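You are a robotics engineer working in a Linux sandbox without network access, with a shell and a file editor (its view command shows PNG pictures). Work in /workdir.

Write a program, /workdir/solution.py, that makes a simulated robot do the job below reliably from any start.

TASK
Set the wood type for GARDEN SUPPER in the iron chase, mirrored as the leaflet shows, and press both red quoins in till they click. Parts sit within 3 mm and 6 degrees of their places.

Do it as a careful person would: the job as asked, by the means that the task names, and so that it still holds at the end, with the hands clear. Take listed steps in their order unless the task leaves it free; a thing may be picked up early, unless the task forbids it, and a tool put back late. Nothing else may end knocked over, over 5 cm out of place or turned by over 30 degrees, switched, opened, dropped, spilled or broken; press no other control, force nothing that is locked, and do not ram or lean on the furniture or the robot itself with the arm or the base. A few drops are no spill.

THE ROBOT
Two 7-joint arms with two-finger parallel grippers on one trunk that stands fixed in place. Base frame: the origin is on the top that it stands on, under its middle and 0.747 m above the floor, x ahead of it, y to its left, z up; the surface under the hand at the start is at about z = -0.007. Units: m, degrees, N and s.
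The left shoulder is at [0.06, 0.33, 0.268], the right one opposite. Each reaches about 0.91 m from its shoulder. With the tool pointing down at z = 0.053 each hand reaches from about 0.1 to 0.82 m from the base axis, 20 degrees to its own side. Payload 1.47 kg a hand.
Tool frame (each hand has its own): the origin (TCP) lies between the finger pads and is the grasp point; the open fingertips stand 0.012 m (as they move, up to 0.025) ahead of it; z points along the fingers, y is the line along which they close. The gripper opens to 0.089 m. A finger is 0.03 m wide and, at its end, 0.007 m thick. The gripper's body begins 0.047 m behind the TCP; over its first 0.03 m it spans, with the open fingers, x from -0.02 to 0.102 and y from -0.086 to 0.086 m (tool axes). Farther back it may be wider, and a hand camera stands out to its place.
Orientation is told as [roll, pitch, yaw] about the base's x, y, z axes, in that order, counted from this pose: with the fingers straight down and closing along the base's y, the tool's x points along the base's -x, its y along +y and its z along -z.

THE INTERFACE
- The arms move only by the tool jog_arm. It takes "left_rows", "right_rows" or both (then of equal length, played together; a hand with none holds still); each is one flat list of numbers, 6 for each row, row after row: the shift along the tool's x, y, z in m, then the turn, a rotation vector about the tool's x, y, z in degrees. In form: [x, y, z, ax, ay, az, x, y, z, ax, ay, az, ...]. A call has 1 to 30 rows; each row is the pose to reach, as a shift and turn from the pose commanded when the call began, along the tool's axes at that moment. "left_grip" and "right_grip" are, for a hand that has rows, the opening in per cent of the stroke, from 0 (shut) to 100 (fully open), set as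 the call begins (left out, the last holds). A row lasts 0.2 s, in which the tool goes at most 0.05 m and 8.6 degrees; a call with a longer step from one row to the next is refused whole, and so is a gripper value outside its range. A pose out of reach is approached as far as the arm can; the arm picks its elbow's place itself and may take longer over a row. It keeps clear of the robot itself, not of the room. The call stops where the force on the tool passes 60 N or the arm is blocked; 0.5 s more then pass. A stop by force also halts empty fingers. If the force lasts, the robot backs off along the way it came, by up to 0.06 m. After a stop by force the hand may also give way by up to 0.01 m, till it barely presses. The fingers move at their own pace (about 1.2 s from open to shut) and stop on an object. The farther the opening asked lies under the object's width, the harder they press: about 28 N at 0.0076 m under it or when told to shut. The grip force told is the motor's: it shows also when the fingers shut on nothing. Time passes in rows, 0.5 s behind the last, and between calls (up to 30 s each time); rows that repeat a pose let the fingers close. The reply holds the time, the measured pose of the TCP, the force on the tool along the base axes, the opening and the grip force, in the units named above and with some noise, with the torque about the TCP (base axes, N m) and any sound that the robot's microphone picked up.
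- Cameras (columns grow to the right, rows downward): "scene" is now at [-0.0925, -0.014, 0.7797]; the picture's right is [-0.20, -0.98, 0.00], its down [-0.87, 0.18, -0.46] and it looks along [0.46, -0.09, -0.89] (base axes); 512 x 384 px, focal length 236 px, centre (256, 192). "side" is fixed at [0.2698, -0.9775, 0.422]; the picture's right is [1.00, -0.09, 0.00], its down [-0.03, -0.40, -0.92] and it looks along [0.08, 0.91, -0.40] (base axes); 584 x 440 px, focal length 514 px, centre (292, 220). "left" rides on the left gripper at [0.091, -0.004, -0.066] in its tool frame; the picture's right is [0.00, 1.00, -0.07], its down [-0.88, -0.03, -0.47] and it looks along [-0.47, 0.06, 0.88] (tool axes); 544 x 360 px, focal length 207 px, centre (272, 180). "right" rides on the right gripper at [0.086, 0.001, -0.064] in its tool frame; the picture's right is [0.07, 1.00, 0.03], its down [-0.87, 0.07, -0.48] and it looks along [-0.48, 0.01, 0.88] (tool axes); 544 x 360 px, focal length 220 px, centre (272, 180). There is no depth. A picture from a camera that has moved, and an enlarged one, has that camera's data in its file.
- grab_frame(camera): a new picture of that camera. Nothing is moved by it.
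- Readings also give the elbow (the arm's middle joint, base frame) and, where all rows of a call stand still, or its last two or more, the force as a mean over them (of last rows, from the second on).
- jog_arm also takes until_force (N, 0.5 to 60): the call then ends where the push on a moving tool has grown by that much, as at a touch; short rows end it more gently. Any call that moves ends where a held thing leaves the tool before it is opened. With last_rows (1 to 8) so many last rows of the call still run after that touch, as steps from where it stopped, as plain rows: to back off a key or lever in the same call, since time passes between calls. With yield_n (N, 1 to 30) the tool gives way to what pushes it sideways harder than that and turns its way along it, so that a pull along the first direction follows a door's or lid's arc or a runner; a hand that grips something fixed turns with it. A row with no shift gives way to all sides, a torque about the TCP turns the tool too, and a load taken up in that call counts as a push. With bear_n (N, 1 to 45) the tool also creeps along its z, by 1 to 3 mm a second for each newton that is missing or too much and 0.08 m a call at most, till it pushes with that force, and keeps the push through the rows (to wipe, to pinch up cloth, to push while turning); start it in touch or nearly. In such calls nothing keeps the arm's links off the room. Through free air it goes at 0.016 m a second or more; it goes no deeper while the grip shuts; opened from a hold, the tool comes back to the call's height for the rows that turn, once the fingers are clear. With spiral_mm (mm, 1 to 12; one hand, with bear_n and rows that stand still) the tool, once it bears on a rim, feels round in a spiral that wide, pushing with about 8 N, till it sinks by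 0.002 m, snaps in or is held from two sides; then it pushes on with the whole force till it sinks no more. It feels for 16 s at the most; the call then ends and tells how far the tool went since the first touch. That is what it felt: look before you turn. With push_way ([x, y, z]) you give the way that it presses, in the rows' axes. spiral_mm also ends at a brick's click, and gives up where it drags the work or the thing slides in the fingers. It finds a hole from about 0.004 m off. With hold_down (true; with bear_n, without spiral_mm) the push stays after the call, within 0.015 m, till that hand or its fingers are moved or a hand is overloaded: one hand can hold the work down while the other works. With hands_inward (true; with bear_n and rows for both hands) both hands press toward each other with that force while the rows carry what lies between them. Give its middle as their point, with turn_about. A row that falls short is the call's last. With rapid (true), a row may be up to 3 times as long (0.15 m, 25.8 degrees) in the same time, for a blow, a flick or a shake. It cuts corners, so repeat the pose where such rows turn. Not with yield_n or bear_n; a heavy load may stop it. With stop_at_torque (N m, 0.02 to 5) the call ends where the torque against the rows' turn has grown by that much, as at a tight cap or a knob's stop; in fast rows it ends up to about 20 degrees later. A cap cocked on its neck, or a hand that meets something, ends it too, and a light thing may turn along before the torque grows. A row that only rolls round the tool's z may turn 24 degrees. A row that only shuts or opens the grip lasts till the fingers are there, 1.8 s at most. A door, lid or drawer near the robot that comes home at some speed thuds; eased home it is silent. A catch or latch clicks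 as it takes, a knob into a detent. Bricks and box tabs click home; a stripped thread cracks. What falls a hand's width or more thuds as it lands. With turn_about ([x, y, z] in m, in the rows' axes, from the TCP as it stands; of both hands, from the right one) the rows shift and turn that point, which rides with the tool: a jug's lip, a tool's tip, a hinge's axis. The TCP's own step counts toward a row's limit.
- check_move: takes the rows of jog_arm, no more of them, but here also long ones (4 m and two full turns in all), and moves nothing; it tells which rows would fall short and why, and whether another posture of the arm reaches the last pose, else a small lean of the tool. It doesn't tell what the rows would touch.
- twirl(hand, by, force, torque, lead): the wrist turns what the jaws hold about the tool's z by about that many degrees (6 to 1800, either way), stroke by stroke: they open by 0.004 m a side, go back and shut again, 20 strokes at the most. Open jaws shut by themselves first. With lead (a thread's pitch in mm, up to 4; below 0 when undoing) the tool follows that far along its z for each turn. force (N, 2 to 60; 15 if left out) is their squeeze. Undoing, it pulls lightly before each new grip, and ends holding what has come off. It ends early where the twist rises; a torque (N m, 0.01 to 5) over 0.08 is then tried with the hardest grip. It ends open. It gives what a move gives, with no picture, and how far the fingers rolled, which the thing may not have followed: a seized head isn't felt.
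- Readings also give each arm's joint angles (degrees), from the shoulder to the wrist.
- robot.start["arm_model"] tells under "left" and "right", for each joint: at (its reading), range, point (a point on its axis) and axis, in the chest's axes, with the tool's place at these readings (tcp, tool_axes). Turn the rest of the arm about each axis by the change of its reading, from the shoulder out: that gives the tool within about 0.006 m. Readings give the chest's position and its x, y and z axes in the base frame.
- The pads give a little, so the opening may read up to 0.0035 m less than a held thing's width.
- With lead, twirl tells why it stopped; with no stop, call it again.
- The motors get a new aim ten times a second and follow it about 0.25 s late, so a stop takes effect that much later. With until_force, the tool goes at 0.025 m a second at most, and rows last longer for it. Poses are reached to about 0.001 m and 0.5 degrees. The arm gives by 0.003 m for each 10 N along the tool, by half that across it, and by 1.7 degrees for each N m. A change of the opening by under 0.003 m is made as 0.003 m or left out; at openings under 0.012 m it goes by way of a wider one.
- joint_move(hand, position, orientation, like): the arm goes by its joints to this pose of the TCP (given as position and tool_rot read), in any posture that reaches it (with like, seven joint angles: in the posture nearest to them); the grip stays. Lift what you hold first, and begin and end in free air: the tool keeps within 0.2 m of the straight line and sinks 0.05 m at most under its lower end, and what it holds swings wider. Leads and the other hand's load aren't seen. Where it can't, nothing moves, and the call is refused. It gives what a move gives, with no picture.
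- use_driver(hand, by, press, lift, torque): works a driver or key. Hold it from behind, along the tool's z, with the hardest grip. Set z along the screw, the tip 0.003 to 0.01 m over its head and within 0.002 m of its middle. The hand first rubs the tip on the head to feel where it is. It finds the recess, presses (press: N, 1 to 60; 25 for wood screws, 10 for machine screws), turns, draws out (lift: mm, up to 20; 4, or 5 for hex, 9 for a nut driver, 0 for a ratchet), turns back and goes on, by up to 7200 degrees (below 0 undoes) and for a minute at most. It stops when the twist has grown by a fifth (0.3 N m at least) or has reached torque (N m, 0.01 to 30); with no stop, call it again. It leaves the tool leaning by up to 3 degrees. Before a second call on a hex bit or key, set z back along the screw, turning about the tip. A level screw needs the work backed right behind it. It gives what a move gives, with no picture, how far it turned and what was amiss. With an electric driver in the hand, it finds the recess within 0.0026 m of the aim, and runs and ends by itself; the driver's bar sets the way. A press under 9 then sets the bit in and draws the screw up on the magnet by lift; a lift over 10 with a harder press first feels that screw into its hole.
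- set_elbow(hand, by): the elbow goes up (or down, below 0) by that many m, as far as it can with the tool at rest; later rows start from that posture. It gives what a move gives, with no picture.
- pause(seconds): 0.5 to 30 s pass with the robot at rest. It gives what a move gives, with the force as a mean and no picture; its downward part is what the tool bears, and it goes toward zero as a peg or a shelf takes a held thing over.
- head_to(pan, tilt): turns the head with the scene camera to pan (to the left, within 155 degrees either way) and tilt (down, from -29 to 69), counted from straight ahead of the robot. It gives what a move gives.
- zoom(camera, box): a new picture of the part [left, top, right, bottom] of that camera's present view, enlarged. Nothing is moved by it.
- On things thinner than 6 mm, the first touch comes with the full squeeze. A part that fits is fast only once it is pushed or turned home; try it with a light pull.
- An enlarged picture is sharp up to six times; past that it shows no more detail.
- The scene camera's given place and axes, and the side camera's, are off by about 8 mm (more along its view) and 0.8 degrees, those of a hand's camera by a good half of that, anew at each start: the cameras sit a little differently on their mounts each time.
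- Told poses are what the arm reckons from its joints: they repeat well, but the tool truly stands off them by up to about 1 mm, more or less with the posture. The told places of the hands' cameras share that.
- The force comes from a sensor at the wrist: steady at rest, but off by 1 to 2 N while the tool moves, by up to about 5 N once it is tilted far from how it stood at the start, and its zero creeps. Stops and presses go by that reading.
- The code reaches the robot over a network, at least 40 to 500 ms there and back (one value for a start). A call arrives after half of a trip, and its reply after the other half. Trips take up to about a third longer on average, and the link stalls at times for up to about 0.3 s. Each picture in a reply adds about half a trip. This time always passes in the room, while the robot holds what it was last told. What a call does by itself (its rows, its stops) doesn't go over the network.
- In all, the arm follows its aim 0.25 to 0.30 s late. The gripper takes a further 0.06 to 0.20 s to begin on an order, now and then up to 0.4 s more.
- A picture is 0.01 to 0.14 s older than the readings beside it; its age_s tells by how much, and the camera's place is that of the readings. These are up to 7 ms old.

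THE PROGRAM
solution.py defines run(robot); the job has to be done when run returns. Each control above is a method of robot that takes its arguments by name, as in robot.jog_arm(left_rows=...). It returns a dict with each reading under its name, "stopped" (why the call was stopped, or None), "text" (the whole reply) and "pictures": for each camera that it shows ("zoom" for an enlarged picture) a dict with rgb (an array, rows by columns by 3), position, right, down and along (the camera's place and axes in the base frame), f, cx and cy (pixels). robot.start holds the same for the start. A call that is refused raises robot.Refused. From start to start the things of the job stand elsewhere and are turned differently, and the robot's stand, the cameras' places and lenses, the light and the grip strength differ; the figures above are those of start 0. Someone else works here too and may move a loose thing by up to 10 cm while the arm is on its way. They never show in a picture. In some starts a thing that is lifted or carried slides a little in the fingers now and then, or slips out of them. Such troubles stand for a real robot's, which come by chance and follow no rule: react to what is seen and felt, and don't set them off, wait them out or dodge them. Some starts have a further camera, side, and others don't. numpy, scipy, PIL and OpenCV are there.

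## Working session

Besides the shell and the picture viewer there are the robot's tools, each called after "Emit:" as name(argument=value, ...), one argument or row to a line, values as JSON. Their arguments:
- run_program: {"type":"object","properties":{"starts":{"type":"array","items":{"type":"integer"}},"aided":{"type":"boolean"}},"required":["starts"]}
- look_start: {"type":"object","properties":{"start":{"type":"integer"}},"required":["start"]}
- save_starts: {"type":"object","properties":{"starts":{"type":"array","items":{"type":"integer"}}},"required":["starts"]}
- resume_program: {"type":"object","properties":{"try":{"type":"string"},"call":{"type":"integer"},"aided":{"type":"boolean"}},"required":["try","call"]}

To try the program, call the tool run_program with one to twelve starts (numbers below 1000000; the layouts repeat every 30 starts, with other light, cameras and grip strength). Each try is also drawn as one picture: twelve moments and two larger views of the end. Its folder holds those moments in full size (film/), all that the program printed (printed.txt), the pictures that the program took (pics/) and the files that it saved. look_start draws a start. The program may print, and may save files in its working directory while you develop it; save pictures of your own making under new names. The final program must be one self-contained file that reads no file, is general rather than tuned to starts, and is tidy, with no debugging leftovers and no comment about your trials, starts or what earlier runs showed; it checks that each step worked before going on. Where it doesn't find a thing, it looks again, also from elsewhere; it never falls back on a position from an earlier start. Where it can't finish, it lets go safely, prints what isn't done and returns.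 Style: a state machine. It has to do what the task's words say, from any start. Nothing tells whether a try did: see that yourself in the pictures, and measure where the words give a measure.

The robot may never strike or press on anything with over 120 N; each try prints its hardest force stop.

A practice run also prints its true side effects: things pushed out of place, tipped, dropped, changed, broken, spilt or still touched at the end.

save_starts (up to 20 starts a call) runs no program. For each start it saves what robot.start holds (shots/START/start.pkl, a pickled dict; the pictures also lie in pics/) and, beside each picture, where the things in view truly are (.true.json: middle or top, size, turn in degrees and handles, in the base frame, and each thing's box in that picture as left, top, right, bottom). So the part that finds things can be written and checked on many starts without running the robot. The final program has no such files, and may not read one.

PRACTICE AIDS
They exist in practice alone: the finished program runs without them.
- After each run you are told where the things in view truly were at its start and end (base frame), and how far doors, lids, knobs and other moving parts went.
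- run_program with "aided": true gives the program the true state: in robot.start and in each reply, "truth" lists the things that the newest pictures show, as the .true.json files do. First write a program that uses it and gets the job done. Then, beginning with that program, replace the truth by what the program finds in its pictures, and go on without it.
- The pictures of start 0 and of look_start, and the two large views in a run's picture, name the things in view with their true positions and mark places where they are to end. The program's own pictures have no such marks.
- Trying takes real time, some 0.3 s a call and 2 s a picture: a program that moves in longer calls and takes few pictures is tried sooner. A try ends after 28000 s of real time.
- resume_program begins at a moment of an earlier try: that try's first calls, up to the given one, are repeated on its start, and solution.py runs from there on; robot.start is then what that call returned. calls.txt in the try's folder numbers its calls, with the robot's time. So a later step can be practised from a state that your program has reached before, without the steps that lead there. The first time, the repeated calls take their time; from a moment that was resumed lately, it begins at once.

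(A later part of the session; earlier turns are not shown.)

View /tmp/m.png

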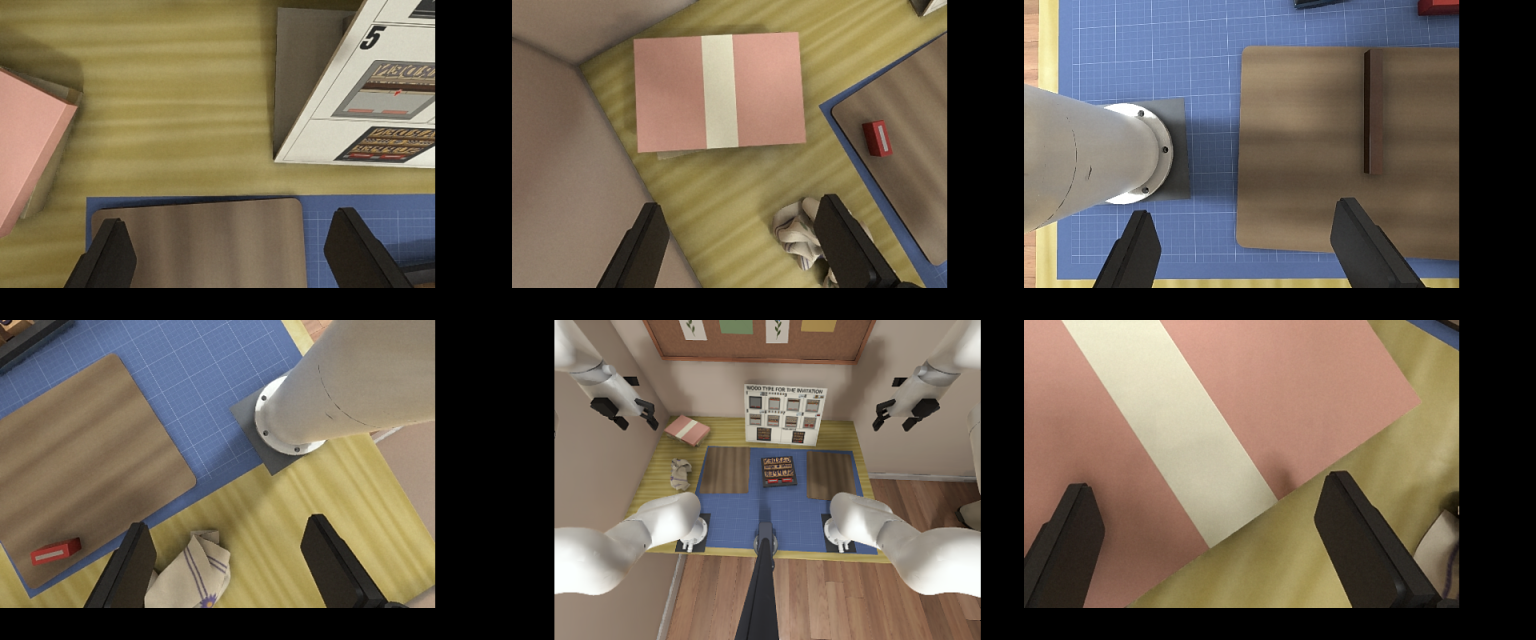

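```bash
cd /workdir; wc -l src/*.py dev/tail.py; cat src/a_base.py src/b_shapes.py | cut -c1-220
```

```text
   131 src/a_base.py
   228 src/b_shapes.py
   303 src/c_view.py
   308 src/d_find.py
   222 src/e_arm.py
   217 src/f_room.py
   148 src/g_plan.py
   597 src/h_job.py
    79 dev/tail.py
  2233 total
import copy
import itertools
import re
from functools import lru_cache, partial

import cv2
import numpy as np
from scipy import ndimage
from scipy.optimize import least_squares
from scipy.spatial.transform import Rotation

MM = 1e-3


# ---------------------------------------------------------------- poses (4 x 4 matrices)

def shift(x=0.0, y=0.0, z=0.0):
    pose = np.eye(4)
    pose[:3, 3] = x, y, z
    return pose


def turn(x=0.0, y=0.0, z=0.0):
    """A turn by a rotation vector in degrees."""
    pose = np.eye(4)
    pose[:3, :3] = cv2.Rodrigues(np.radians([x, y, z]))[0]
    return pose


def inv(pose):
    return np.linalg.inv(pose)


def apply(pose, points):
    return np.asarray(points, float) @ pose[:3, :3].T + pose[:3, 3]


def placed(pose, position):
    """The same orientation at another position."""
    pose = pose.copy()
    pose[:3, 3] = position
    return pose


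def rotvec(pose):
    return Rotation.from_matrix(pose[:3, :3]).as_rotvec(degrees=True)


def yaw_of(pose):
    return np.degrees(np.arctan2(pose[1, 0], pose[0, 0]))


def wrap(angle):
    return (angle + 180) % 360 - 180


def norm(vector):
    return np.linalg.norm(vector, axis=-1)


def unit(vector):
    return vector / (norm(vector)[..., None] + 1e-12)


def levelled(pose):
    return placed(turn(z=yaw_of(pose)), pose[:3, 3])


def between(one, other, part):
    """The pose that part of the way from one to the other."""
    leg = inv(one) @ other
    return one @ shift(*leg[:3, 3] * part) @ turn(*rotvec(leg) * part)


def angle_between(one, other):
    return norm(rotvec(inv(one) @ other))


def grid(*axes):
    return np.array(list(itertools.product(*axes)), float)


def apart(a, b):
    """Horizontal distance of two poses."""
    return norm(a[:2, 3] - b[:2, 3])


def resting_frames(pose):
    """The four quarter turns of a box's own axes that bring its most upward face to the top."""
    return sorted(CUBE_TURNS, key=lambda frame: -(pose @ frame)[2, 2])[:4]


CUBE_TURNS = [np.round(turn(*vector)) for vector in Rotation.create_group("O").as_rotvec(degrees=True)]


class Box:
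    """A solid box: the pose of its middle, its half sizes and a rounded padding that counts for distances."""

    def __init__(self, pose, half, padding=0.0):
        self.pose, self.half, self.padding = pose, np.asarray(half, float), padding

    @classmethod
    def between(cls, low, high, padding=0.0):
        low, high = np.asarray(low, float), np.asarray(high, float)
        return cls(shift(*(low + high) / 2), abs(high - low) / 2, padding)

    def moved(self, pose):
        return Box(pose @ self.pose, self.half, self.padding)

    def reframed(self, frame):
        """The same box, told in axes that differ by quarter turns."""
        return Box(self.pose @ frame, self.half @ abs(frame[:3, :3]))

    def grown(self, by):
        return Box(self.pose, self.half + by)

    def corners(self):
        return apply(self.pose, grid((-1, 1), (-1, 1), (-1, 1)) * self.half)

    def distance(self, points):
        """Signed distance of points from the surface."""
        over = abs(apply(inv(self.pose), points)) - self.half
        return norm(np.maximum(over, 0)) + np.minimum(over.max(axis=-1), 0) - self.padding

    def hides(self, points, eye):
        back = inv(self.pose)
        points = apply(back, points)
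        way = apply(back, eye) - points + 1e-12
        a, b = (-self.half - points) / way, (self.half - points) / way
        enter, leave = np.minimum(a, b).max(axis=1), np.maximum(a, b).min(axis=1)
        return (enter < leave) & (leave > 0) & (enter < 1)


# ---------------------------------------------------------------- the shapes of the job, at nominal size

INNER = np.array([71.0, 71.15]) * MM    # half sizes of the chase's opening
WALL = 14 * MM
WALL_HEIGHT = 10 * MM                   # over the chase's floor
FLOOR = 9 * MM                          # the chase's floor over the table
SEAT = np.array([35.0, -61.8]) * MM     # middle of the right-hand red seat
SEAT_HALF = np.array([25.0, 8.0]) * MM
RELIEF = 2.4 * MM                       # height of a glyph over its block
STRIPE_HALF = np.array([18.0, 2.55]) * MM   # the bright stripe on top of a quoin
LEAFLET_LEAN = 30                       # degrees back from upright

LETTER_WIDTHS = {"G": 24.0, "A": 25.0, "R": 23.0, "D": 23.5, "E": 20.0, "N": 24.5, "S": 22.2, "U": 26.0, "P": 24.4}
SIZES = {**{letter: (width, 30.0, 20.9) for letter, width in LETTER_WIDTHS.items()},
         "leaf": (55.0, 20.0, 20.9), "daisy": (30.0, 20.0, 20.9),
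         "strip": (140.0, 14.0, 12.0), "quoin": (50.0, 18.3, 21.0)}

# Outlines of the mirrored glyphs, seen from above, in tenths of a millimetre; holes follow a semicolon.
GLYPHS = {
    "G": "17,-134 31,-131 50,-124 70,-110 92,-81 103,-53 107,-27 108,18 105,43 95,73 85,92 70,110 50,123 "
         "37,129 5,136 -37,133 -64,126 -81,117 -82,114 -82,53 -80,51 -63,51 -60,86 -48,95 -31,102 -16,105 "
         "0,105 18,100 30,92 42,73 49,49 53,3 50,-47 43,-69 36,-83 21,-100 3,-108 -23,-106 -36,-102 -37,-38 "
         "-36,-36 -24,-35 -12,-30 -11,-8 -102,-7 -108,-9 -107,-30 -89,-36 -88,-118 -57,-128 -15,-135",
    "A": "-15,-135 -16,-111 -37,-106 -21,-50 -18,-48 47,-48 53,-50 66,-96 66,-106 64,-108 45,-111 43,-129 "
         "44,-135 103,-135 112,-134 113,-112 97,-106 94,-101 28,124 24,135 -23,135 -27,127 -96,-106 -113,-112 "
         "-113,-132 -111,-135; -11,-16 -1,23 13,66 18,68 23,59 43,-14 32,-17 -9,-19",
    "R": "-38,-135 11,-28 13,-26 22,-25 30,-25 30,-103 27,-107 7,-112 6,-135 93,-135 101,-134 100,-111 82,-107"
         " 80,-104 80,86 80,106 102,112 102,135 -7,135 -38,126 -56,112 -67,92 -71,67 -71,44 -65,15 -55,-2 "
         "-39,-17 -39,-21 -81,-106 -102,-111 -102,-135; -12,12 -18,22 -23,53 -20,85 -15,96 -6,102 6,105 27,105"
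         " 30,100 30,8 27,6 9,5 -3,7",
    "D": "-39,-130 -11,-135 104,-134 104,-110 81,-107 78,-73 79,102 80,106 105,111 105,129 103,135 -5,135 "
         "-37,130 -59,119 -72,109 -85,93 -94,77 -103,43 -105,-7 -104,-34 -98,-61 -89,-86 -73,-109 -63,-118; "
         "-23,-98 -34,-85 -43,-66 -47,-30 -47,23 -44,48 -36,76 -24,93 -11,99 9,105 23,105 25,100 24,-95 "
         "23,-101 18,-104 -9,-103",
    "E": "67,-135 86,-135 88,-121 86,-111 72,-108 65,-99 64,-45 65,103 68,107 84,110 88,113 88,123 85,135 "
         "-76,135 -77,63 -74,58 -58,58 -51,98 -49,100 -30,103 9,103 13,101 14,22 12,18 -16,17 -29,21 -31,43 "
         "-34,46 -52,47 -51,37 -51,-33 -50,-42 -43,-45 -32,-43 -29,-18 -26,-14 -1,-13 13,-14 14,-100 11,-105 "
         "-40,-105 -62,-101 -63,-98 -69,-55 -73,-53 -88,-54 -86,-108 -85,-135",
    "N": "-62,-135 -58,-132 47,47 54,53 56,47 58,-102 57,-107 30,-111 31,-134 38,-135 109,-135 110,-113 "
         "106,-110 96,-110 86,-108 84,-82 85,103 87,107 110,111 110,126 109,135 35,135 -47,-5 -56,-13 -58,-1 "
         "-58,105 -55,107 -31,111 -30,133 -32,135 -110,135 -108,111 -88,107 -85,102 -85,-105 -83,-135",
    "S": "-8,-135 22,-135 58,-131 94,-122 97,-119 98,-47 95,-43 71,-44 63,-87 51,-96 28,-104 -3,-106 -24,-102 "
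         "-38,-93 -45,-77 -45,-57 -36,-45 -13,-32 29,-19 57,-6 77,8 90,28 96,50 95,80 91,94 82,107 69,120 "
         "40,132 22,135 -34,135 -78,127 -81,125 -81,60 -79,57 -54,59 -46,95 -32,102 -19,106 5,107 21,105 34,99"
         " 43,87 44,75 40,64 33,56 12,45 -19,37 -52,24 -73,10 -84,-2 -93,-16 -98,-35 -98,-66 -93,-86 -83,-103 "
         "-73,-114 -59,-122 -38,-130",
    "U": "-39,-129 -18,-134 17,-134 45,-125 64,-113 73,-103 83,-87 91,-58 91,103 94,107 116,111 117,128 "
         "115,134 21,134 3,133 4,112 30,107 32,103 32,-46 29,-66 21,-83 7,-95 -10,-99 -33,-97 -48,-88 -59,-73 "
         "-63,-55 -64,105 -61,107 -34,111 -34,132 -40,134 -117,134 -117,111 -95,107 -92,103 -91,-61 -83,-92 "
         "-61,-119",
    "P": "104,-135 107,-132 106,-112 83,-107 79,-104 78,1 80,106 83,108 108,110 109,130 107,135 -16,135 "
         "-41,132 -60,127 -81,117 -95,105 -105,87 -109,65 -108,30 -102,8 -96,-1 -77,-18 -55,-28 -32,-33 9,-33 "
         "12,-35 13,-104 8,-107 -26,-111 -28,-132 -25,-135; -27,5 -37,18 -42,40 -41,76 -36,89 -26,99 -11,105 "
         "9,105 11,103 13,71 13,2 9,-2 -13,-1",
    "leaf": "-246,-79 -234,-77 -211,-62 -187,-35 -174,-6 -136,-7 -134,-10 -161,-43 -171,-64 -171,-74 -168,-78 "
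            "-163,-79 -153,-76 -135,-65 -116,-46 -103,-26 -95,-7 -80,-6 -60,-7 -53,-9 -79,-41 -91,-61 -92,-75 "
            "-86,-79 -78,-78 -61,-70 -40,-50 -24,-28 -15,-6 13,-6 15,-7 29,-36 49,-59 69,-75 86,-80 92,-73 90,-59"
            " 79,-40 53,-9 60,-7 83,-6 95,-7 109,-37 134,-64 151,-76 164,-79 169,-77 172,-71 169,-58 160,-42 "
            "132,-8 141,-6 170,-6 175,-7 186,-33 207,-59 228,-75 246,-80 252,-73 249,-58 238,-39 210,-7 246,-5 "
            "248,-3 248,4 245,6 215,7 212,9 241,42 250,62 251,74 246,79 234,77 211,62 187,35 174,6 136,7 134,10 "
            "161,43 171,64 171,74 168,78 163,79 153,76 135,65 116,46 103,26 95,7 80,6 60,7 53,9 79,41 91,61 92,75"
            " 86,79 78,78 61,70 40,50 24,28 15,6 -13,6 -15,7 -29,36 -49,59 -69,75 -86,80 -92,73 -90,59 -79,40 "
            "-53,9 -60,7 -83,6 -95,7 -109,37 -134,64 -151,76 -164,79 -169,77 -172,71 -169,58 -160,42 -132,8 "
            "-141,6 -170,6 -175,7 -186,33 -207,59 -228,75 -246,80 -252,73 -249,58 -238,39 -210,7 -246,5 -248,3 "
            "-248,-4 -245,-6 -215,-7 -212,-9 -241,-42 -250,-62 -251,-74",
    "daisy": "-21,-85 -13,-78 0,-53 13,-78 22,-86 31,-85 36,-72 31,-43 58,-56 70,-56 75,-49 70,-35 49,-16 75,-13 "
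             "85,-8 90,-2 89,5 78,13 49,16 70,35 75,49 70,56 58,56 31,43 35,71 33,81 28,86 21,85 13,78 0,53 -13,78"
             " -22,86 -31,85 -36,72 -31,43 -58,56 -70,56 -75,49 -70,35 -49,16 -75,13 -85,8 -90,2 -89,-5 -78,-13 "
             "-49,-16 -70,-35 -75,-49 -70,-56 -58,-56 -31,-43 -35,-71 -33,-82 -28,-86",
}

PLAIN, INK, FLANK, RED = range(4)  # what lies on the left of an edge: anything, a glyph's top, its side, red paint


def line_points(start, end, spacing, inset=0.0, tone=PLAIN):
    """Points along an edge, with its direction and tone at each."""
    start, end = np.asarray(start, float), np.asarray(end, float)
    length = norm(end - start) - 2 * inset
    count = max(1, round(length / spacing))
    way = unit(end - start)
    points = start + way * (inset + (np.arange(count)[:, None] + 0.5) * length / count)
    return points, np.tile(way, (count, 1)), np.full(count, tone)


def rectangle(middle, half, z):
    """The sides of a level rectangle, anticlockwise from the near one."""
    corners = [(*(np.asarray(middle) + half * sign), z) for sign in ((-1, -1), (1, -1), (1, 1), (-1, 1))]
    return [(np.array(corners[i]), np.array(corners[(i + 1) % 4])) for i in range(4)]


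def join_lines(lines):
    """An outline: points, directions, tones and the number of the edge that each point is on."""
    numbers = [np.full(len(line[0]), i) for i, line in enumerate(lines)]
    return [np.concatenate(column) for column in (*zip(*lines), numbers)]


class ChaseShape:
    """The chase. Origin: the middle of its floor; x to the reader's right, y away from the red seats."""

    def __init__(self, scale):
        self.scale = scale
        self.inner, self.outer = INNER * scale, (INNER + WALL) * scale
        self.height, self.floor = WALL_HEIGHT * scale, FLOOR * scale
        (ix, iy), (ox, oy) = self.inner, self.outer
        self.bounds = Box.between((-ox, -oy, -self.floor), (ox, oy, self.height))
        self.plate = Box.between((-ox, -oy, -self.floor), (ox, oy, 0))
        self.walls = [Box.between((*low, -self.floor), (*high, self.height)) for low, high in (
            ((-ox, -oy), (-ix, oy)), ((ix, -oy), (ox, oy)), ((-ox, -oy), (ox, -iy)), ((-ox, iy), (ox, oy)))]

    def outline(self, eye, coarse):
        """Edges seen from the eye; the coarse ones are the seats and the rim of the bright floor."""
        sides = []
        for sign in (-1, 1):
            sides += rectangle(SEAT * (sign, 1) * self.scale, SEAT_HALF * self.scale, 0)[1:]
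        for foot, top in zip(rectangle((0, 0), self.inner, 0), rectangle((0, 0), self.inner, self.height)):
            wall_seen = np.cross(foot[1] - foot[0], eye - foot[0])[2] > 0
            sides += [foot] * int(wall_seen) + [top] * int(not (wall_seen and coarse))
        if not coarse:
            sides += rectangle((0, 0), self.outer, self.height)
        outline = join_lines([line_points(a, b, 3 * MM, 1.5 * MM) for a, b in sides])
        hidden = np.any([wall.grown(-0.05 * MM).hides(outline[0], eye) for wall in self.walls], axis=0)
        return [column[~hidden] for column in outline]


class PartShape:
    """A block, strip or quoin. Origin: the middle of its body; the axes are the chase's once it is set."""

    def __init__(self, kind, scale):
        self.kind, self.scale = kind, scale
        self.half = np.array(SIZES[kind]) * scale * MM / 2
        self.radius = {"quoin": 1.8, "strip": 0.4}.get(kind, 0.8) * MM
        self.relief = RELIEF * scale * (kind in GLYPHS)
        self.bounds = Box.between(-self.half, self.half + (0, 0, self.relief))
        self.reversible = kind not in LETTER_WIDTHS
        if kind in GLYPHS:
            self._build_glyph()

    def _build_glyph(self):
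        loops = [np.array([pair.split(",") for pair in loop.split()], int) for loop in GLYPHS[self.kind].split(";")]
        self.ink_map = cv2.fillPoly(np.zeros((601, 601), np.uint8), [(loop + 300).astype(np.int32) for loop in loops], 1)
        lines = []
        for loop in loops:
            corners = np.c_[loop * self.scale * MM / 10, np.zeros(len(loop))]
            sides = [line_points(a, b, 0.8 * MM, tone=INK) for a, b in zip(corners, np.roll(corners, -1, axis=0))]
            lines.append(join_lines(sides)[:3])
        self.glyph = join_lines(lines)

    def inked(self, points):
        cells = np.clip(np.round(points[..., :2] * 10 / (self.scale * MM)) + 300, 0, 600).astype(int)
        return self.ink_map[cells[..., 1], cells[..., 0]] > 0

    def face_seen(self, points, slopes):
        """Whether rays through points over the glyph, with these slopes, meet the glyph, or the wood round it."""
        ink = np.any([self.inked(points[..., :2] + slopes * self.relief * k) for k in (0, 0.33, 0.67, 1)], axis=0)
        wood = (abs(points[..., :2] + slopes * self.relief) < self.half[:2] - 0.3 * MM).all(axis=-1)
        return ink, wood & ~ink

    def outline(self, eye, coarse):
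        """Edges seen from the eye; of a block that shows its face, the coarse ones are the glyph's."""
        lines = self.body_lines(eye)
        from_above = unit(eye - (0, 0, self.half[2]))[2] > 0.25
        if self.kind == "quoin" and from_above and not coarse:
            stripe = rectangle((0, 0), STRIPE_HALF * self.scale, self.half[2])
            lines += [line_points(b, a, 1.5 * MM, 0.5 * MM, RED) for a, b in stripe]
        body = join_lines(lines)
        if not (self.relief and from_above):
            return body
        glyph = self._glyph_outline(eye)
        if coarse:
            return glyph
        slopes = (body[0] - eye)[:, :2] / (eye - body[0])[:, 2:]
        over = body[0][:, :2] - slopes * (self.half[2] + self.relief - body[0][:, 2:])
        free = ~self.face_seen(over, slopes)[0]
        body[3] += glyph[3].max() + 1
        return [np.concatenate([a, b[free]]) for a, b in zip(glyph, body)]

    def body_lines(self, eye):
        lines = []
        for k, a, b in itertools.product(range(3), (-1, 1), (-1, 1)):
            axis, one, other = np.roll(np.eye(3), -k, axis=0) * [[1], [a], [b]]
            faces_seen = sum(eye @ face > self.half @ abs(face) for face in (one, other))
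            if faces_seen == 0 or (faces_seen == 2 and self.kind != "strip"):
                continue
            middle, out = (one + other) * (self.half - self.radius), unit(one + other)
            if faces_seen == 1:
                axis = axis * np.sign(np.cross(axis, eye - middle) @ out)
                out = unit(np.cross(axis, eye - middle))
            middle, reach = middle + out * self.radius, axis * self.half[k]
            lines.append(line_points(middle - reach, middle + reach, np.clip(self.half[k] / 10, 1.2 * MM, 3 * MM),
                                     self.radius + 0.7 * MM, RED if self.kind == "quoin" else PLAIN))
        return lines

    def _glyph_outline(self, eye):
        points, ways, tones, numbers = self.glyph
        slopes = (points - eye)[:, :2] / (eye[2] - self.half[2])
        out = ways[:, 1::-1] * (1, -1)
        at_foot = (out * slopes).sum(axis=1) < 0
        beside = points[:, :2] + out * 0.5 * MM - slopes * self.relief * at_foot[:, None]
        clear = self.face_seen(beside, slopes)[1]
        points = np.c_[points[:, :2], self.half[2] + self.relief * ~at_foot]
        return [column[clear] for column in (points, ways, np.where(at_foot, FLANK, tones), numbers)]


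class LeafletShape:
    """The leaflet, about A3 in size. Origin: the middle of its foot; x up the face, z toward the reader."""

    half = np.array([0.1485, 0.21, 0.0])
    bounds = Box.between((0, -half[1], -0.06), (2 * half[0], half[1], 0))

    def outline(self, eye, coarse):
        return join_lines([line_points(a, b, 10 * MM) for a, b in rectangle((self.half[0], 0), self.half[:2], 0)])


class Silhouette:
    """The outline of a part's body alone."""

    def __init__(self, shape):
        self.shape = shape

    def outline(self, eye, coarse):
        return join_lines(self.shape.body_lines(eye))


@lru_cache(maxsize=None)
def part_shape(kind, scale):
    return PartShape(kind, scale)
```

```bash
cd /workdir; cat src/c_view.py
```

```text
# ---------------------------------------------------------------- pictures and edge fitting

def redness(rgb):
    return (rgb[..., 0] - rgb[..., 1:].max(axis=-1)) / (rgb[..., 0] + 10)


def woodness(rgb, shade_proof=0.55):
    """High on bare wood and low on a glyph, also in shade and glare."""
    return np.log(rgb[..., 0] + 6) - shade_proof * np.log(rgb[..., 2] + 6)


class View:
    """A picture with its camera. `mount` corrects the told camera pose; `screens` hide what is behind them."""

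    def __init__(self, picture, mount=None, screens=()):
        axes = np.stack([picture["right"], picture["down"], picture["along"]], axis=1)
        self.told = shift(*picture["position"])
        self.told[:3, :3] = Rotation.from_matrix(axes).as_matrix()
        self.mount = np.eye(4) if mount is None else mount
        self.screens = list(screens)
        self.focal = picture["f"]
        self.centre = np.array([picture["cx"], picture["cy"]]) - 0.5
        self.rgb = cv2.GaussianBlur(np.asarray(picture["rgb"], np.float32), (0, 0), 0.8)
        self.size = np.array(self.rgb.shape[1::-1])

    @property
    def pose(self):
        return self.told @ self.mount

    @property
    def eye(self):
        return self.pose[:3, 3]

    def project(self, points):
        local = apply(inv(self.pose), points)
        return self.centre + self.focal * local[..., :2] / np.maximum(local[..., 2:], 1e-3)

    def on_level(self, pixels, z):
        """Where the rays of these pixels meet the level z."""
        flat = (np.asarray(pixels, float) - self.centre) / self.focal
        rays = np.concatenate([flat, np.ones_like(flat[..., :1])], axis=-1) @ self.pose[:3, :3].T
        return self.eye + rays * (z - self.eye[2]) / np.minimum(rays[..., 2:], -0.05)

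    def pixel_size(self, point):
        return apply(inv(self.pose), point)[2] / self.focal

    def frames(self, points, margin=3):
        pixels = self.project(points)
        return ((pixels >= margin) & (pixels <= self.size - 1 - margin)).all(axis=-1)

    def shows(self, points, screens=()):
        seen = self.frames(points)
        for box in itertools.chain(self.screens, screens):
            seen &= ~box.hides(points, self.eye)
        return seen

    def sample(self, pixels):
        return cv2.remap(self.rgb, pixels.astype(np.float32), None, cv2.INTER_LINEAR,
                         borderMode=cv2.BORDER_REPLICATE)

    def colours(self, points):
        return self.sample(self.project(points)[None])[0]

    def flatten(self, plane, columns, rows, step):
        """The picture laid out on the x-y plane of a pose: x along the columns, y along the rows."""
        x, y = np.meshgrid(np.arange(columns) - (columns - 1) / 2, np.arange(rows) - (rows - 1) / 2)
        return self.sample(self.project(apply(plane, np.stack([x, y, 0 * x], axis=-1) * step)))


class Edges:
    """The picture's edges that lie nearest to the outline of a shape, searched within `reach` pixels."""

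    def __init__(self, view, shape, pose, reach, screens=()):
        points, tangents, tones, lines = shape.outline(apply(inv(pose), view.eye), reach > 4)
        seen = view.shows(apply(pose, points), screens)
        self.share_seen = seen.mean()
        self.points, self.tones, self.lines = points[seen], tones[seen], lines[seen]
        pixels = view.project(apply(pose, self.points))
        along = unit(view.project(apply(pose, self.points + tangents[seen] * 1e-4)) - pixels)
        self.normals = along[:, ::-1] * [1, -1]
        self.offsets, self.found = np.zeros(len(pixels)), np.zeros(len(pixels), bool)
        if len(pixels):
            self._search(view, pixels, along, reach)
        self.pixels = pixels + self.normals * self.offsets[:, None]

    def _search(self, view, pixels, along, reach):
        steps = np.arange(-np.ceil(2 * reach) - 2, np.ceil(2 * reach) + 3) / 2
        across = pixels[:, None] + steps[None, :, None] * self.normals[:, None]
        profile = np.mean([view.sample(across + k * along[:, None]) for k in (-1.5, 0, 1.5)], axis=0)
        profile = np.dstack([profile, -60 * woodness(profile, 0.8), -60 * woodness(profile, 0.4), 100 * redness(profile)])
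        slope = profile[:, 2:] - profile[:, :-2]
        pooled, count = slope.copy(), np.ones(len(slope))
        for k in (-2, -1, 1, 2):
            same = np.roll(self.lines, k) == self.lines
            pooled += np.roll(slope, k, axis=0) * same[:, None, None]
            count += same
        strength = np.choose(self.tones[:, None], [norm(pooled[..., :3]), *np.moveaxis(pooled[..., 3:], -1, 0)])
        strength = strength / count[:, None]
        before, here, after = strength[:, :-2], strength[:, 1:-1], strength[:, 2:]
        merit = ((here >= before) & (here > after)) * here * np.exp(-(steps[2:-2] / reach) ** 2 * 1.5)
        best = np.arange(len(merit)), merit.argmax(axis=1)
        bend = before[best] - 2 * here[best] + after[best] - 1e-6
        self.offsets = steps[2:-2][best[1]] + np.clip((before[best] - after[best]) / bend, -1, 1) / 4
        self.found = (merit[best] > 0) & (here[best] > 1.0 + 2.0 / np.sqrt(count))

    def hits(self, within=0.9):
        return self.found & (abs(self.offsets) < within)


def fit_edges(views, shape, pose, reach, loose, screens=()):
    """Moves a shape onto the edges in the views, from up to `reach` metres off.

    `loose` tells how far each unknown may be off: x, y, z (mm) and turns about them (degrees), then,
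    if given, the size (per cent) and the camera's mount (mm, degrees), which is set in the views.
    Returns the pose, which includes any change of size, and the share of the outline found there.
    """
    spread = np.zeros(13)
    spread[:len(loose)] = loose
    spread *= [MM] * 3 + [np.pi / 180] * 3 + [0.01] + [MM] * 3 + [np.pi / 180] * 3
    gone = np.zeros(13)
    for part in (1, 1, 0.7, 0.5, 0.3, 0.15, 0, 0):
        reaches = [max(2.0, part * reach / view.pixel_size(pose[:3, 3])) for view in views]
        edges = [Edges(view, shape, pose, r, screens) for view, r in zip(views, reaches)]
        for _ in range(3):
            matrix, pull = np.eye(13), -gone
            for view, edge, r in zip(views, edges, reaches):
                slopes, misses = _edge_equations(view, edge, pose)
                slopes = slopes * spread
                weights = edge.found / (1 + (misses / (0.25 * r)) ** 2) / (0.5 * r) ** 2
                matrix = matrix + slopes.T @ (slopes * weights[:, None])
                pull = pull - slopes.T @ (misses * weights)
            step = np.linalg.solve(matrix, pull)
            gone = gone + step
            step = step * spread
            grow = np.diag([1 + step[6]] * 3 + [1])
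            pose = placed(turn(*np.degrees(step[3:6])) @ pose @ grow, pose[:3, 3] + step[:3])
            for view in views:
                view.mount = view.mount @ shift(*step[7:10]) @ turn(*np.degrees(step[10:]))
    hits = np.concatenate([Edges(view, shape, pose, 2.5, screens).hits() for view in views])
    return pose, hits.sum() / max(len(hits), 30)


def _edge_equations(view, edge, pose):
    camera = view.pose
    points = apply(pose, edge.points)
    local = apply(inv(camera), points)
    misses = ((view.project(points) - edge.pixels) * edge.normals).sum(axis=1)
    depth = -(edge.normals * local[:, :2]).sum(axis=1, keepdims=True) / local[:, 2:]
    by_local = np.hstack([edge.normals, depth]) * view.focal / local[:, 2:]
    by_point = by_local @ camera[:3, :3].T
    arms = points - pose[:3, 3]
    return np.hstack([by_point, np.cross(arms, by_point), (arms * by_point).sum(axis=1, keepdims=True),
                      -by_local, -np.cross(local, by_local)]), misses


def outline_match(views, shape, pose, screens=()):
    """The share of a shape's edges that the pictures show; a short edge counts as much as a long one."""
    shares = []
    for view in views:
        edges = Edges(view, shape, pose, 2.5, screens)
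        hits = edges.hits(max(1.0, 0.35 * MM / view.pixel_size(pose[:3, 3])))
        shares += [hits[edges.lines == line].mean() for line in set(edges.lines) if (edges.lines == line).sum() > 2]
    return sum(shares) / max(len(shares), 4 * len(views))


def edge_maps(view, point, slack):
    """How clearly each pixel lies within `slack` of an edge, for 12 directions; and the maps' scale."""
    shrink = min(1.0, view.pixel_size(point) / (0.5 * MM))
    dy, dx = np.gradient(np.log(cv2.resize(view.rgb, None, fx=shrink, fy=shrink, interpolation=cv2.INTER_AREA) + 12),
                         axis=(0, 1))
    x, y = np.meshgrid(np.arange(-4, 5), np.arange(-4, 5))
    maps = []
    for angle in np.arange(12) * np.pi / 12:
        cos, sin = np.cos(angle), np.sin(angle)
        line = np.exp(-(x * cos + y * sin) ** 2 - (x * x + y * y) / 16)
        maps.append(norm(cv2.filter2D(dx * cos + dy * sin, -1, line / line.sum())))
    maps = np.array(maps, np.float32)
    maps = np.maximum(maps - np.roll(maps, 6, axis=0), 0) / (maps + 0.03)
    spread = np.ones((2 * int(slack * shrink / view.pixel_size(point)) + 1,) * 2)
    return np.array([(one + cv2.dilate(one, spread)) / 2 for one in maps]), shrink


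def sweep(views, boxes, offsets, slack):
    """Slides boxes by the offsets. Returns, for each box and offset, how well the rim of its z face lies on edges."""
    scores = np.zeros((len(boxes), len(offsets)))
    for view in views:
        maps, shrink = edge_maps(view, boxes[0].pose[:3, 3], slack)
        maps = np.pad(maps, ((0, 0), (1, 1), (1, 1)))
        moves = (offsets @ view.pose[:3, :3]).T.astype(np.float32)
        for score, box in zip(scores, boxes):
            rim = [line_points(a, b, np.sqrt(norm(b - a) * 0.6 * MM)) for a, b in rectangle((0, 0), box.half[:2], box.half[2])]
            points, ways = join_lines(rim)[:2]
            along = view.project(apply(box.pose, points + ways * MM)) - view.project(apply(box.pose, points))
            directions = np.round(np.arctan2(along[:, :1], -along[:, 1:]) * 12 / np.pi).astype(int) % 12
            local = apply(inv(view.pose) @ box.pose, points).T.astype(np.float32)[:, :, None] + moves[:, None]
            columns, rows = (np.clip((local[k] / local[2] * view.focal + float(view.centre[k]) + 0.5) * shrink + 1,
                                     0, maps.shape[2 - k] - 1).astype(int) for k in (0, 1))
            score += maps[directions, rows, columns].mean(axis=0) / len(views)
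    return scores


def best_places(scores, offsets, count, spacing):
    """The best (box number, offset) pairs of a sweep that lie that far from each other."""
    best, places = scores.max(axis=0), []
    while len(places) < count and best.max() > 0:
        at = best.argmax()
        places.append((scores[:, at].argmax(), offsets[at]))
        best = best * (norm(offsets - offsets[at]) > spacing)
    return places


def split_size(pose):
    """A pose that includes a change of size, as a rigid pose and that factor."""
    factor = norm(pose[:3, 0])
    return pose @ np.diag([1 / factor] * 3 + [1]), factor


def red_patches(view, z, smallest, largest):
    """Red patches of about that area, as (pose with x along the patch, length, width) on the level z."""
    red = cv2.GaussianBlur(redness(view.rgb), (0, 0), 1.0)
    patches = []
    for level in (0.65, 0.55, 0.45, 0.35, 0.25):
        for contour in cv2.findContours((red > level).astype(np.uint8), cv2.RETR_LIST, cv2.CHAIN_APPROX_NONE)[0]:
            if len(contour) < 16 or cv2.contourArea(contour, True) > 0:
                continue
            points = (view.on_level(contour[:, 0], z)[:, :2] / MM).astype(np.float32)
            middle, sides, angle = cv2.minAreaRect(points)
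            area = cv2.contourArea(cv2.convexHull(points)) * MM ** 2
            pose = shift(middle[0] * MM, middle[1] * MM, z) @ turn(z=angle + 90 * (sides[1] > sides[0]))
            if smallest < area < largest and all(apart(pose, p[0]) > 2 * MM for p in patches):
                patches.append((pose, max(sides) * MM, min(sides) * MM))
    return patches


# ---------------------------------------------------------------- finding the chase and the leaflet

def find_chase(view, shape, z, contents=()):
    """The chase's pose from its two red seats and its walls, or None."""
    seats = [p for p, length, _ in red_patches(view, z, 2e-4, 14e-4) if 0.03 < length < 0.065]
    best, best_share = None, 0.55
    for one, other in itertools.permutations(seats, 2):
        way = other[:3, 3] - one[:3, 3]
        if not 0.055 < norm(way) < 0.085 or min(abs(unit(way) @ p[:3, 0]) for p in (one, other)) < 0.96:
            continue
        middle = (one[:3, 3] + other[:3, 3]) / 2
        for factor in (2 * SEAT[0] * shape.scale / norm(way), 1.0):
            guess = shift(*view.eye + (middle - view.eye) * factor) @ turn(z=np.degrees(np.arctan2(way[1], way[0])))
            guess = guess @ shift(y=-SEAT[1] * shape.scale)
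            pose, _ = fit_edges([view], shape, guess, 12 * MM, (30, 30, 30, 0.2, 0.2, 5))
            screens = [box.moved(pose) for box in contents]
            pose, share = fit_edges([view], shape, pose, 2 * MM, (10, 10, 10, 1, 1, 2), screens)
            if share > best_share:
                best, best_share = pose, share
        if best_share > 0.85:
            break
    return best


def calibrate(views, shape, z):
    """Works out the mount of the camera that took these views of the chase.

    Returns the chase's pose, its size against the shape's, the share of its edges found and the mount; or None.
    """
    sightings = [(view, find_chase(view, shape, z)) for view in views]
    sightings = [(view, pose) for view, pose in sightings if pose is not None]
    if len(sightings) < 4:
        return None
    corners = shape.bounds.corners()
    first = sightings[0][1]

    def unpack(x):
        return shift(*x[:3] * MM) @ first @ turn(z=x[3]), 1 + x[4] / 100, shift(*x[5:8] * MM) @ turn(*x[8:])

    def misses(x):
        pose, factor, mount = unpack(x)
        seen = [apply(view.told @ mount, apply(inv(view.pose) @ p, corners) * factor) for view, p in sightings]
        return np.r_[np.ravel(seen - apply(levelled(pose), corners * factor)) / MM, x[5:8] / 10, x[8:]]

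    pose, factor, mount = unpack(least_squares(misses, np.zeros(11), loss="soft_l1").x)
    views = [view for view, _ in sightings]
    for view in views:
        view.mount = mount
    pose = levelled(pose) @ np.diag([factor] * 3 + [1])
    pose, share = fit_edges(views, shape, pose, 1.5 * MM, (5, 5, 5, 0, 0, 2, 2, 3, 3, 3, 0.3, 0.3, 0.3))
    return *split_size(pose), share, views[0].mount


def find_leaflet(view, chase, table):
    """The room that the leaflet takes up behind the chase, as a box; or None."""
    shape = LeafletShape()
    poses = [shift(*chase[:2, 3], table) @ turn(z=yaw) @ turn(y=LEAFLET_LEAN - 90) @ np.diag([size] * 3 + [1])
             for yaw in range(-16, 17, 2) for size in np.arange(0.85, 1.16, 0.05)]
    offsets = grid(np.arange(0.12, 0.36, 0.005), np.arange(-0.15, 0.15, 0.005), [0])
    scores = sweep([view], [Box(pose @ shift(shape.half[0]), shape.half) for pose in poses], offsets, 5 * MM)
    fits = [fit_edges([view], shape, shift(*offset) @ poses[number], 12 * MM, (10, 10, 0, 0, 3, 2, 3))
            for number, offset in best_places(scores, offsets, 4, 0.015)]
    pose, share = max(fits, key=lambda fit: fit[1], default=(None, 0))
    if share < 0.4:
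        return None
    pose, size = split_size(pose @ shape.bounds.pose)
    return Box(pose, shape.bounds.half * size)
```

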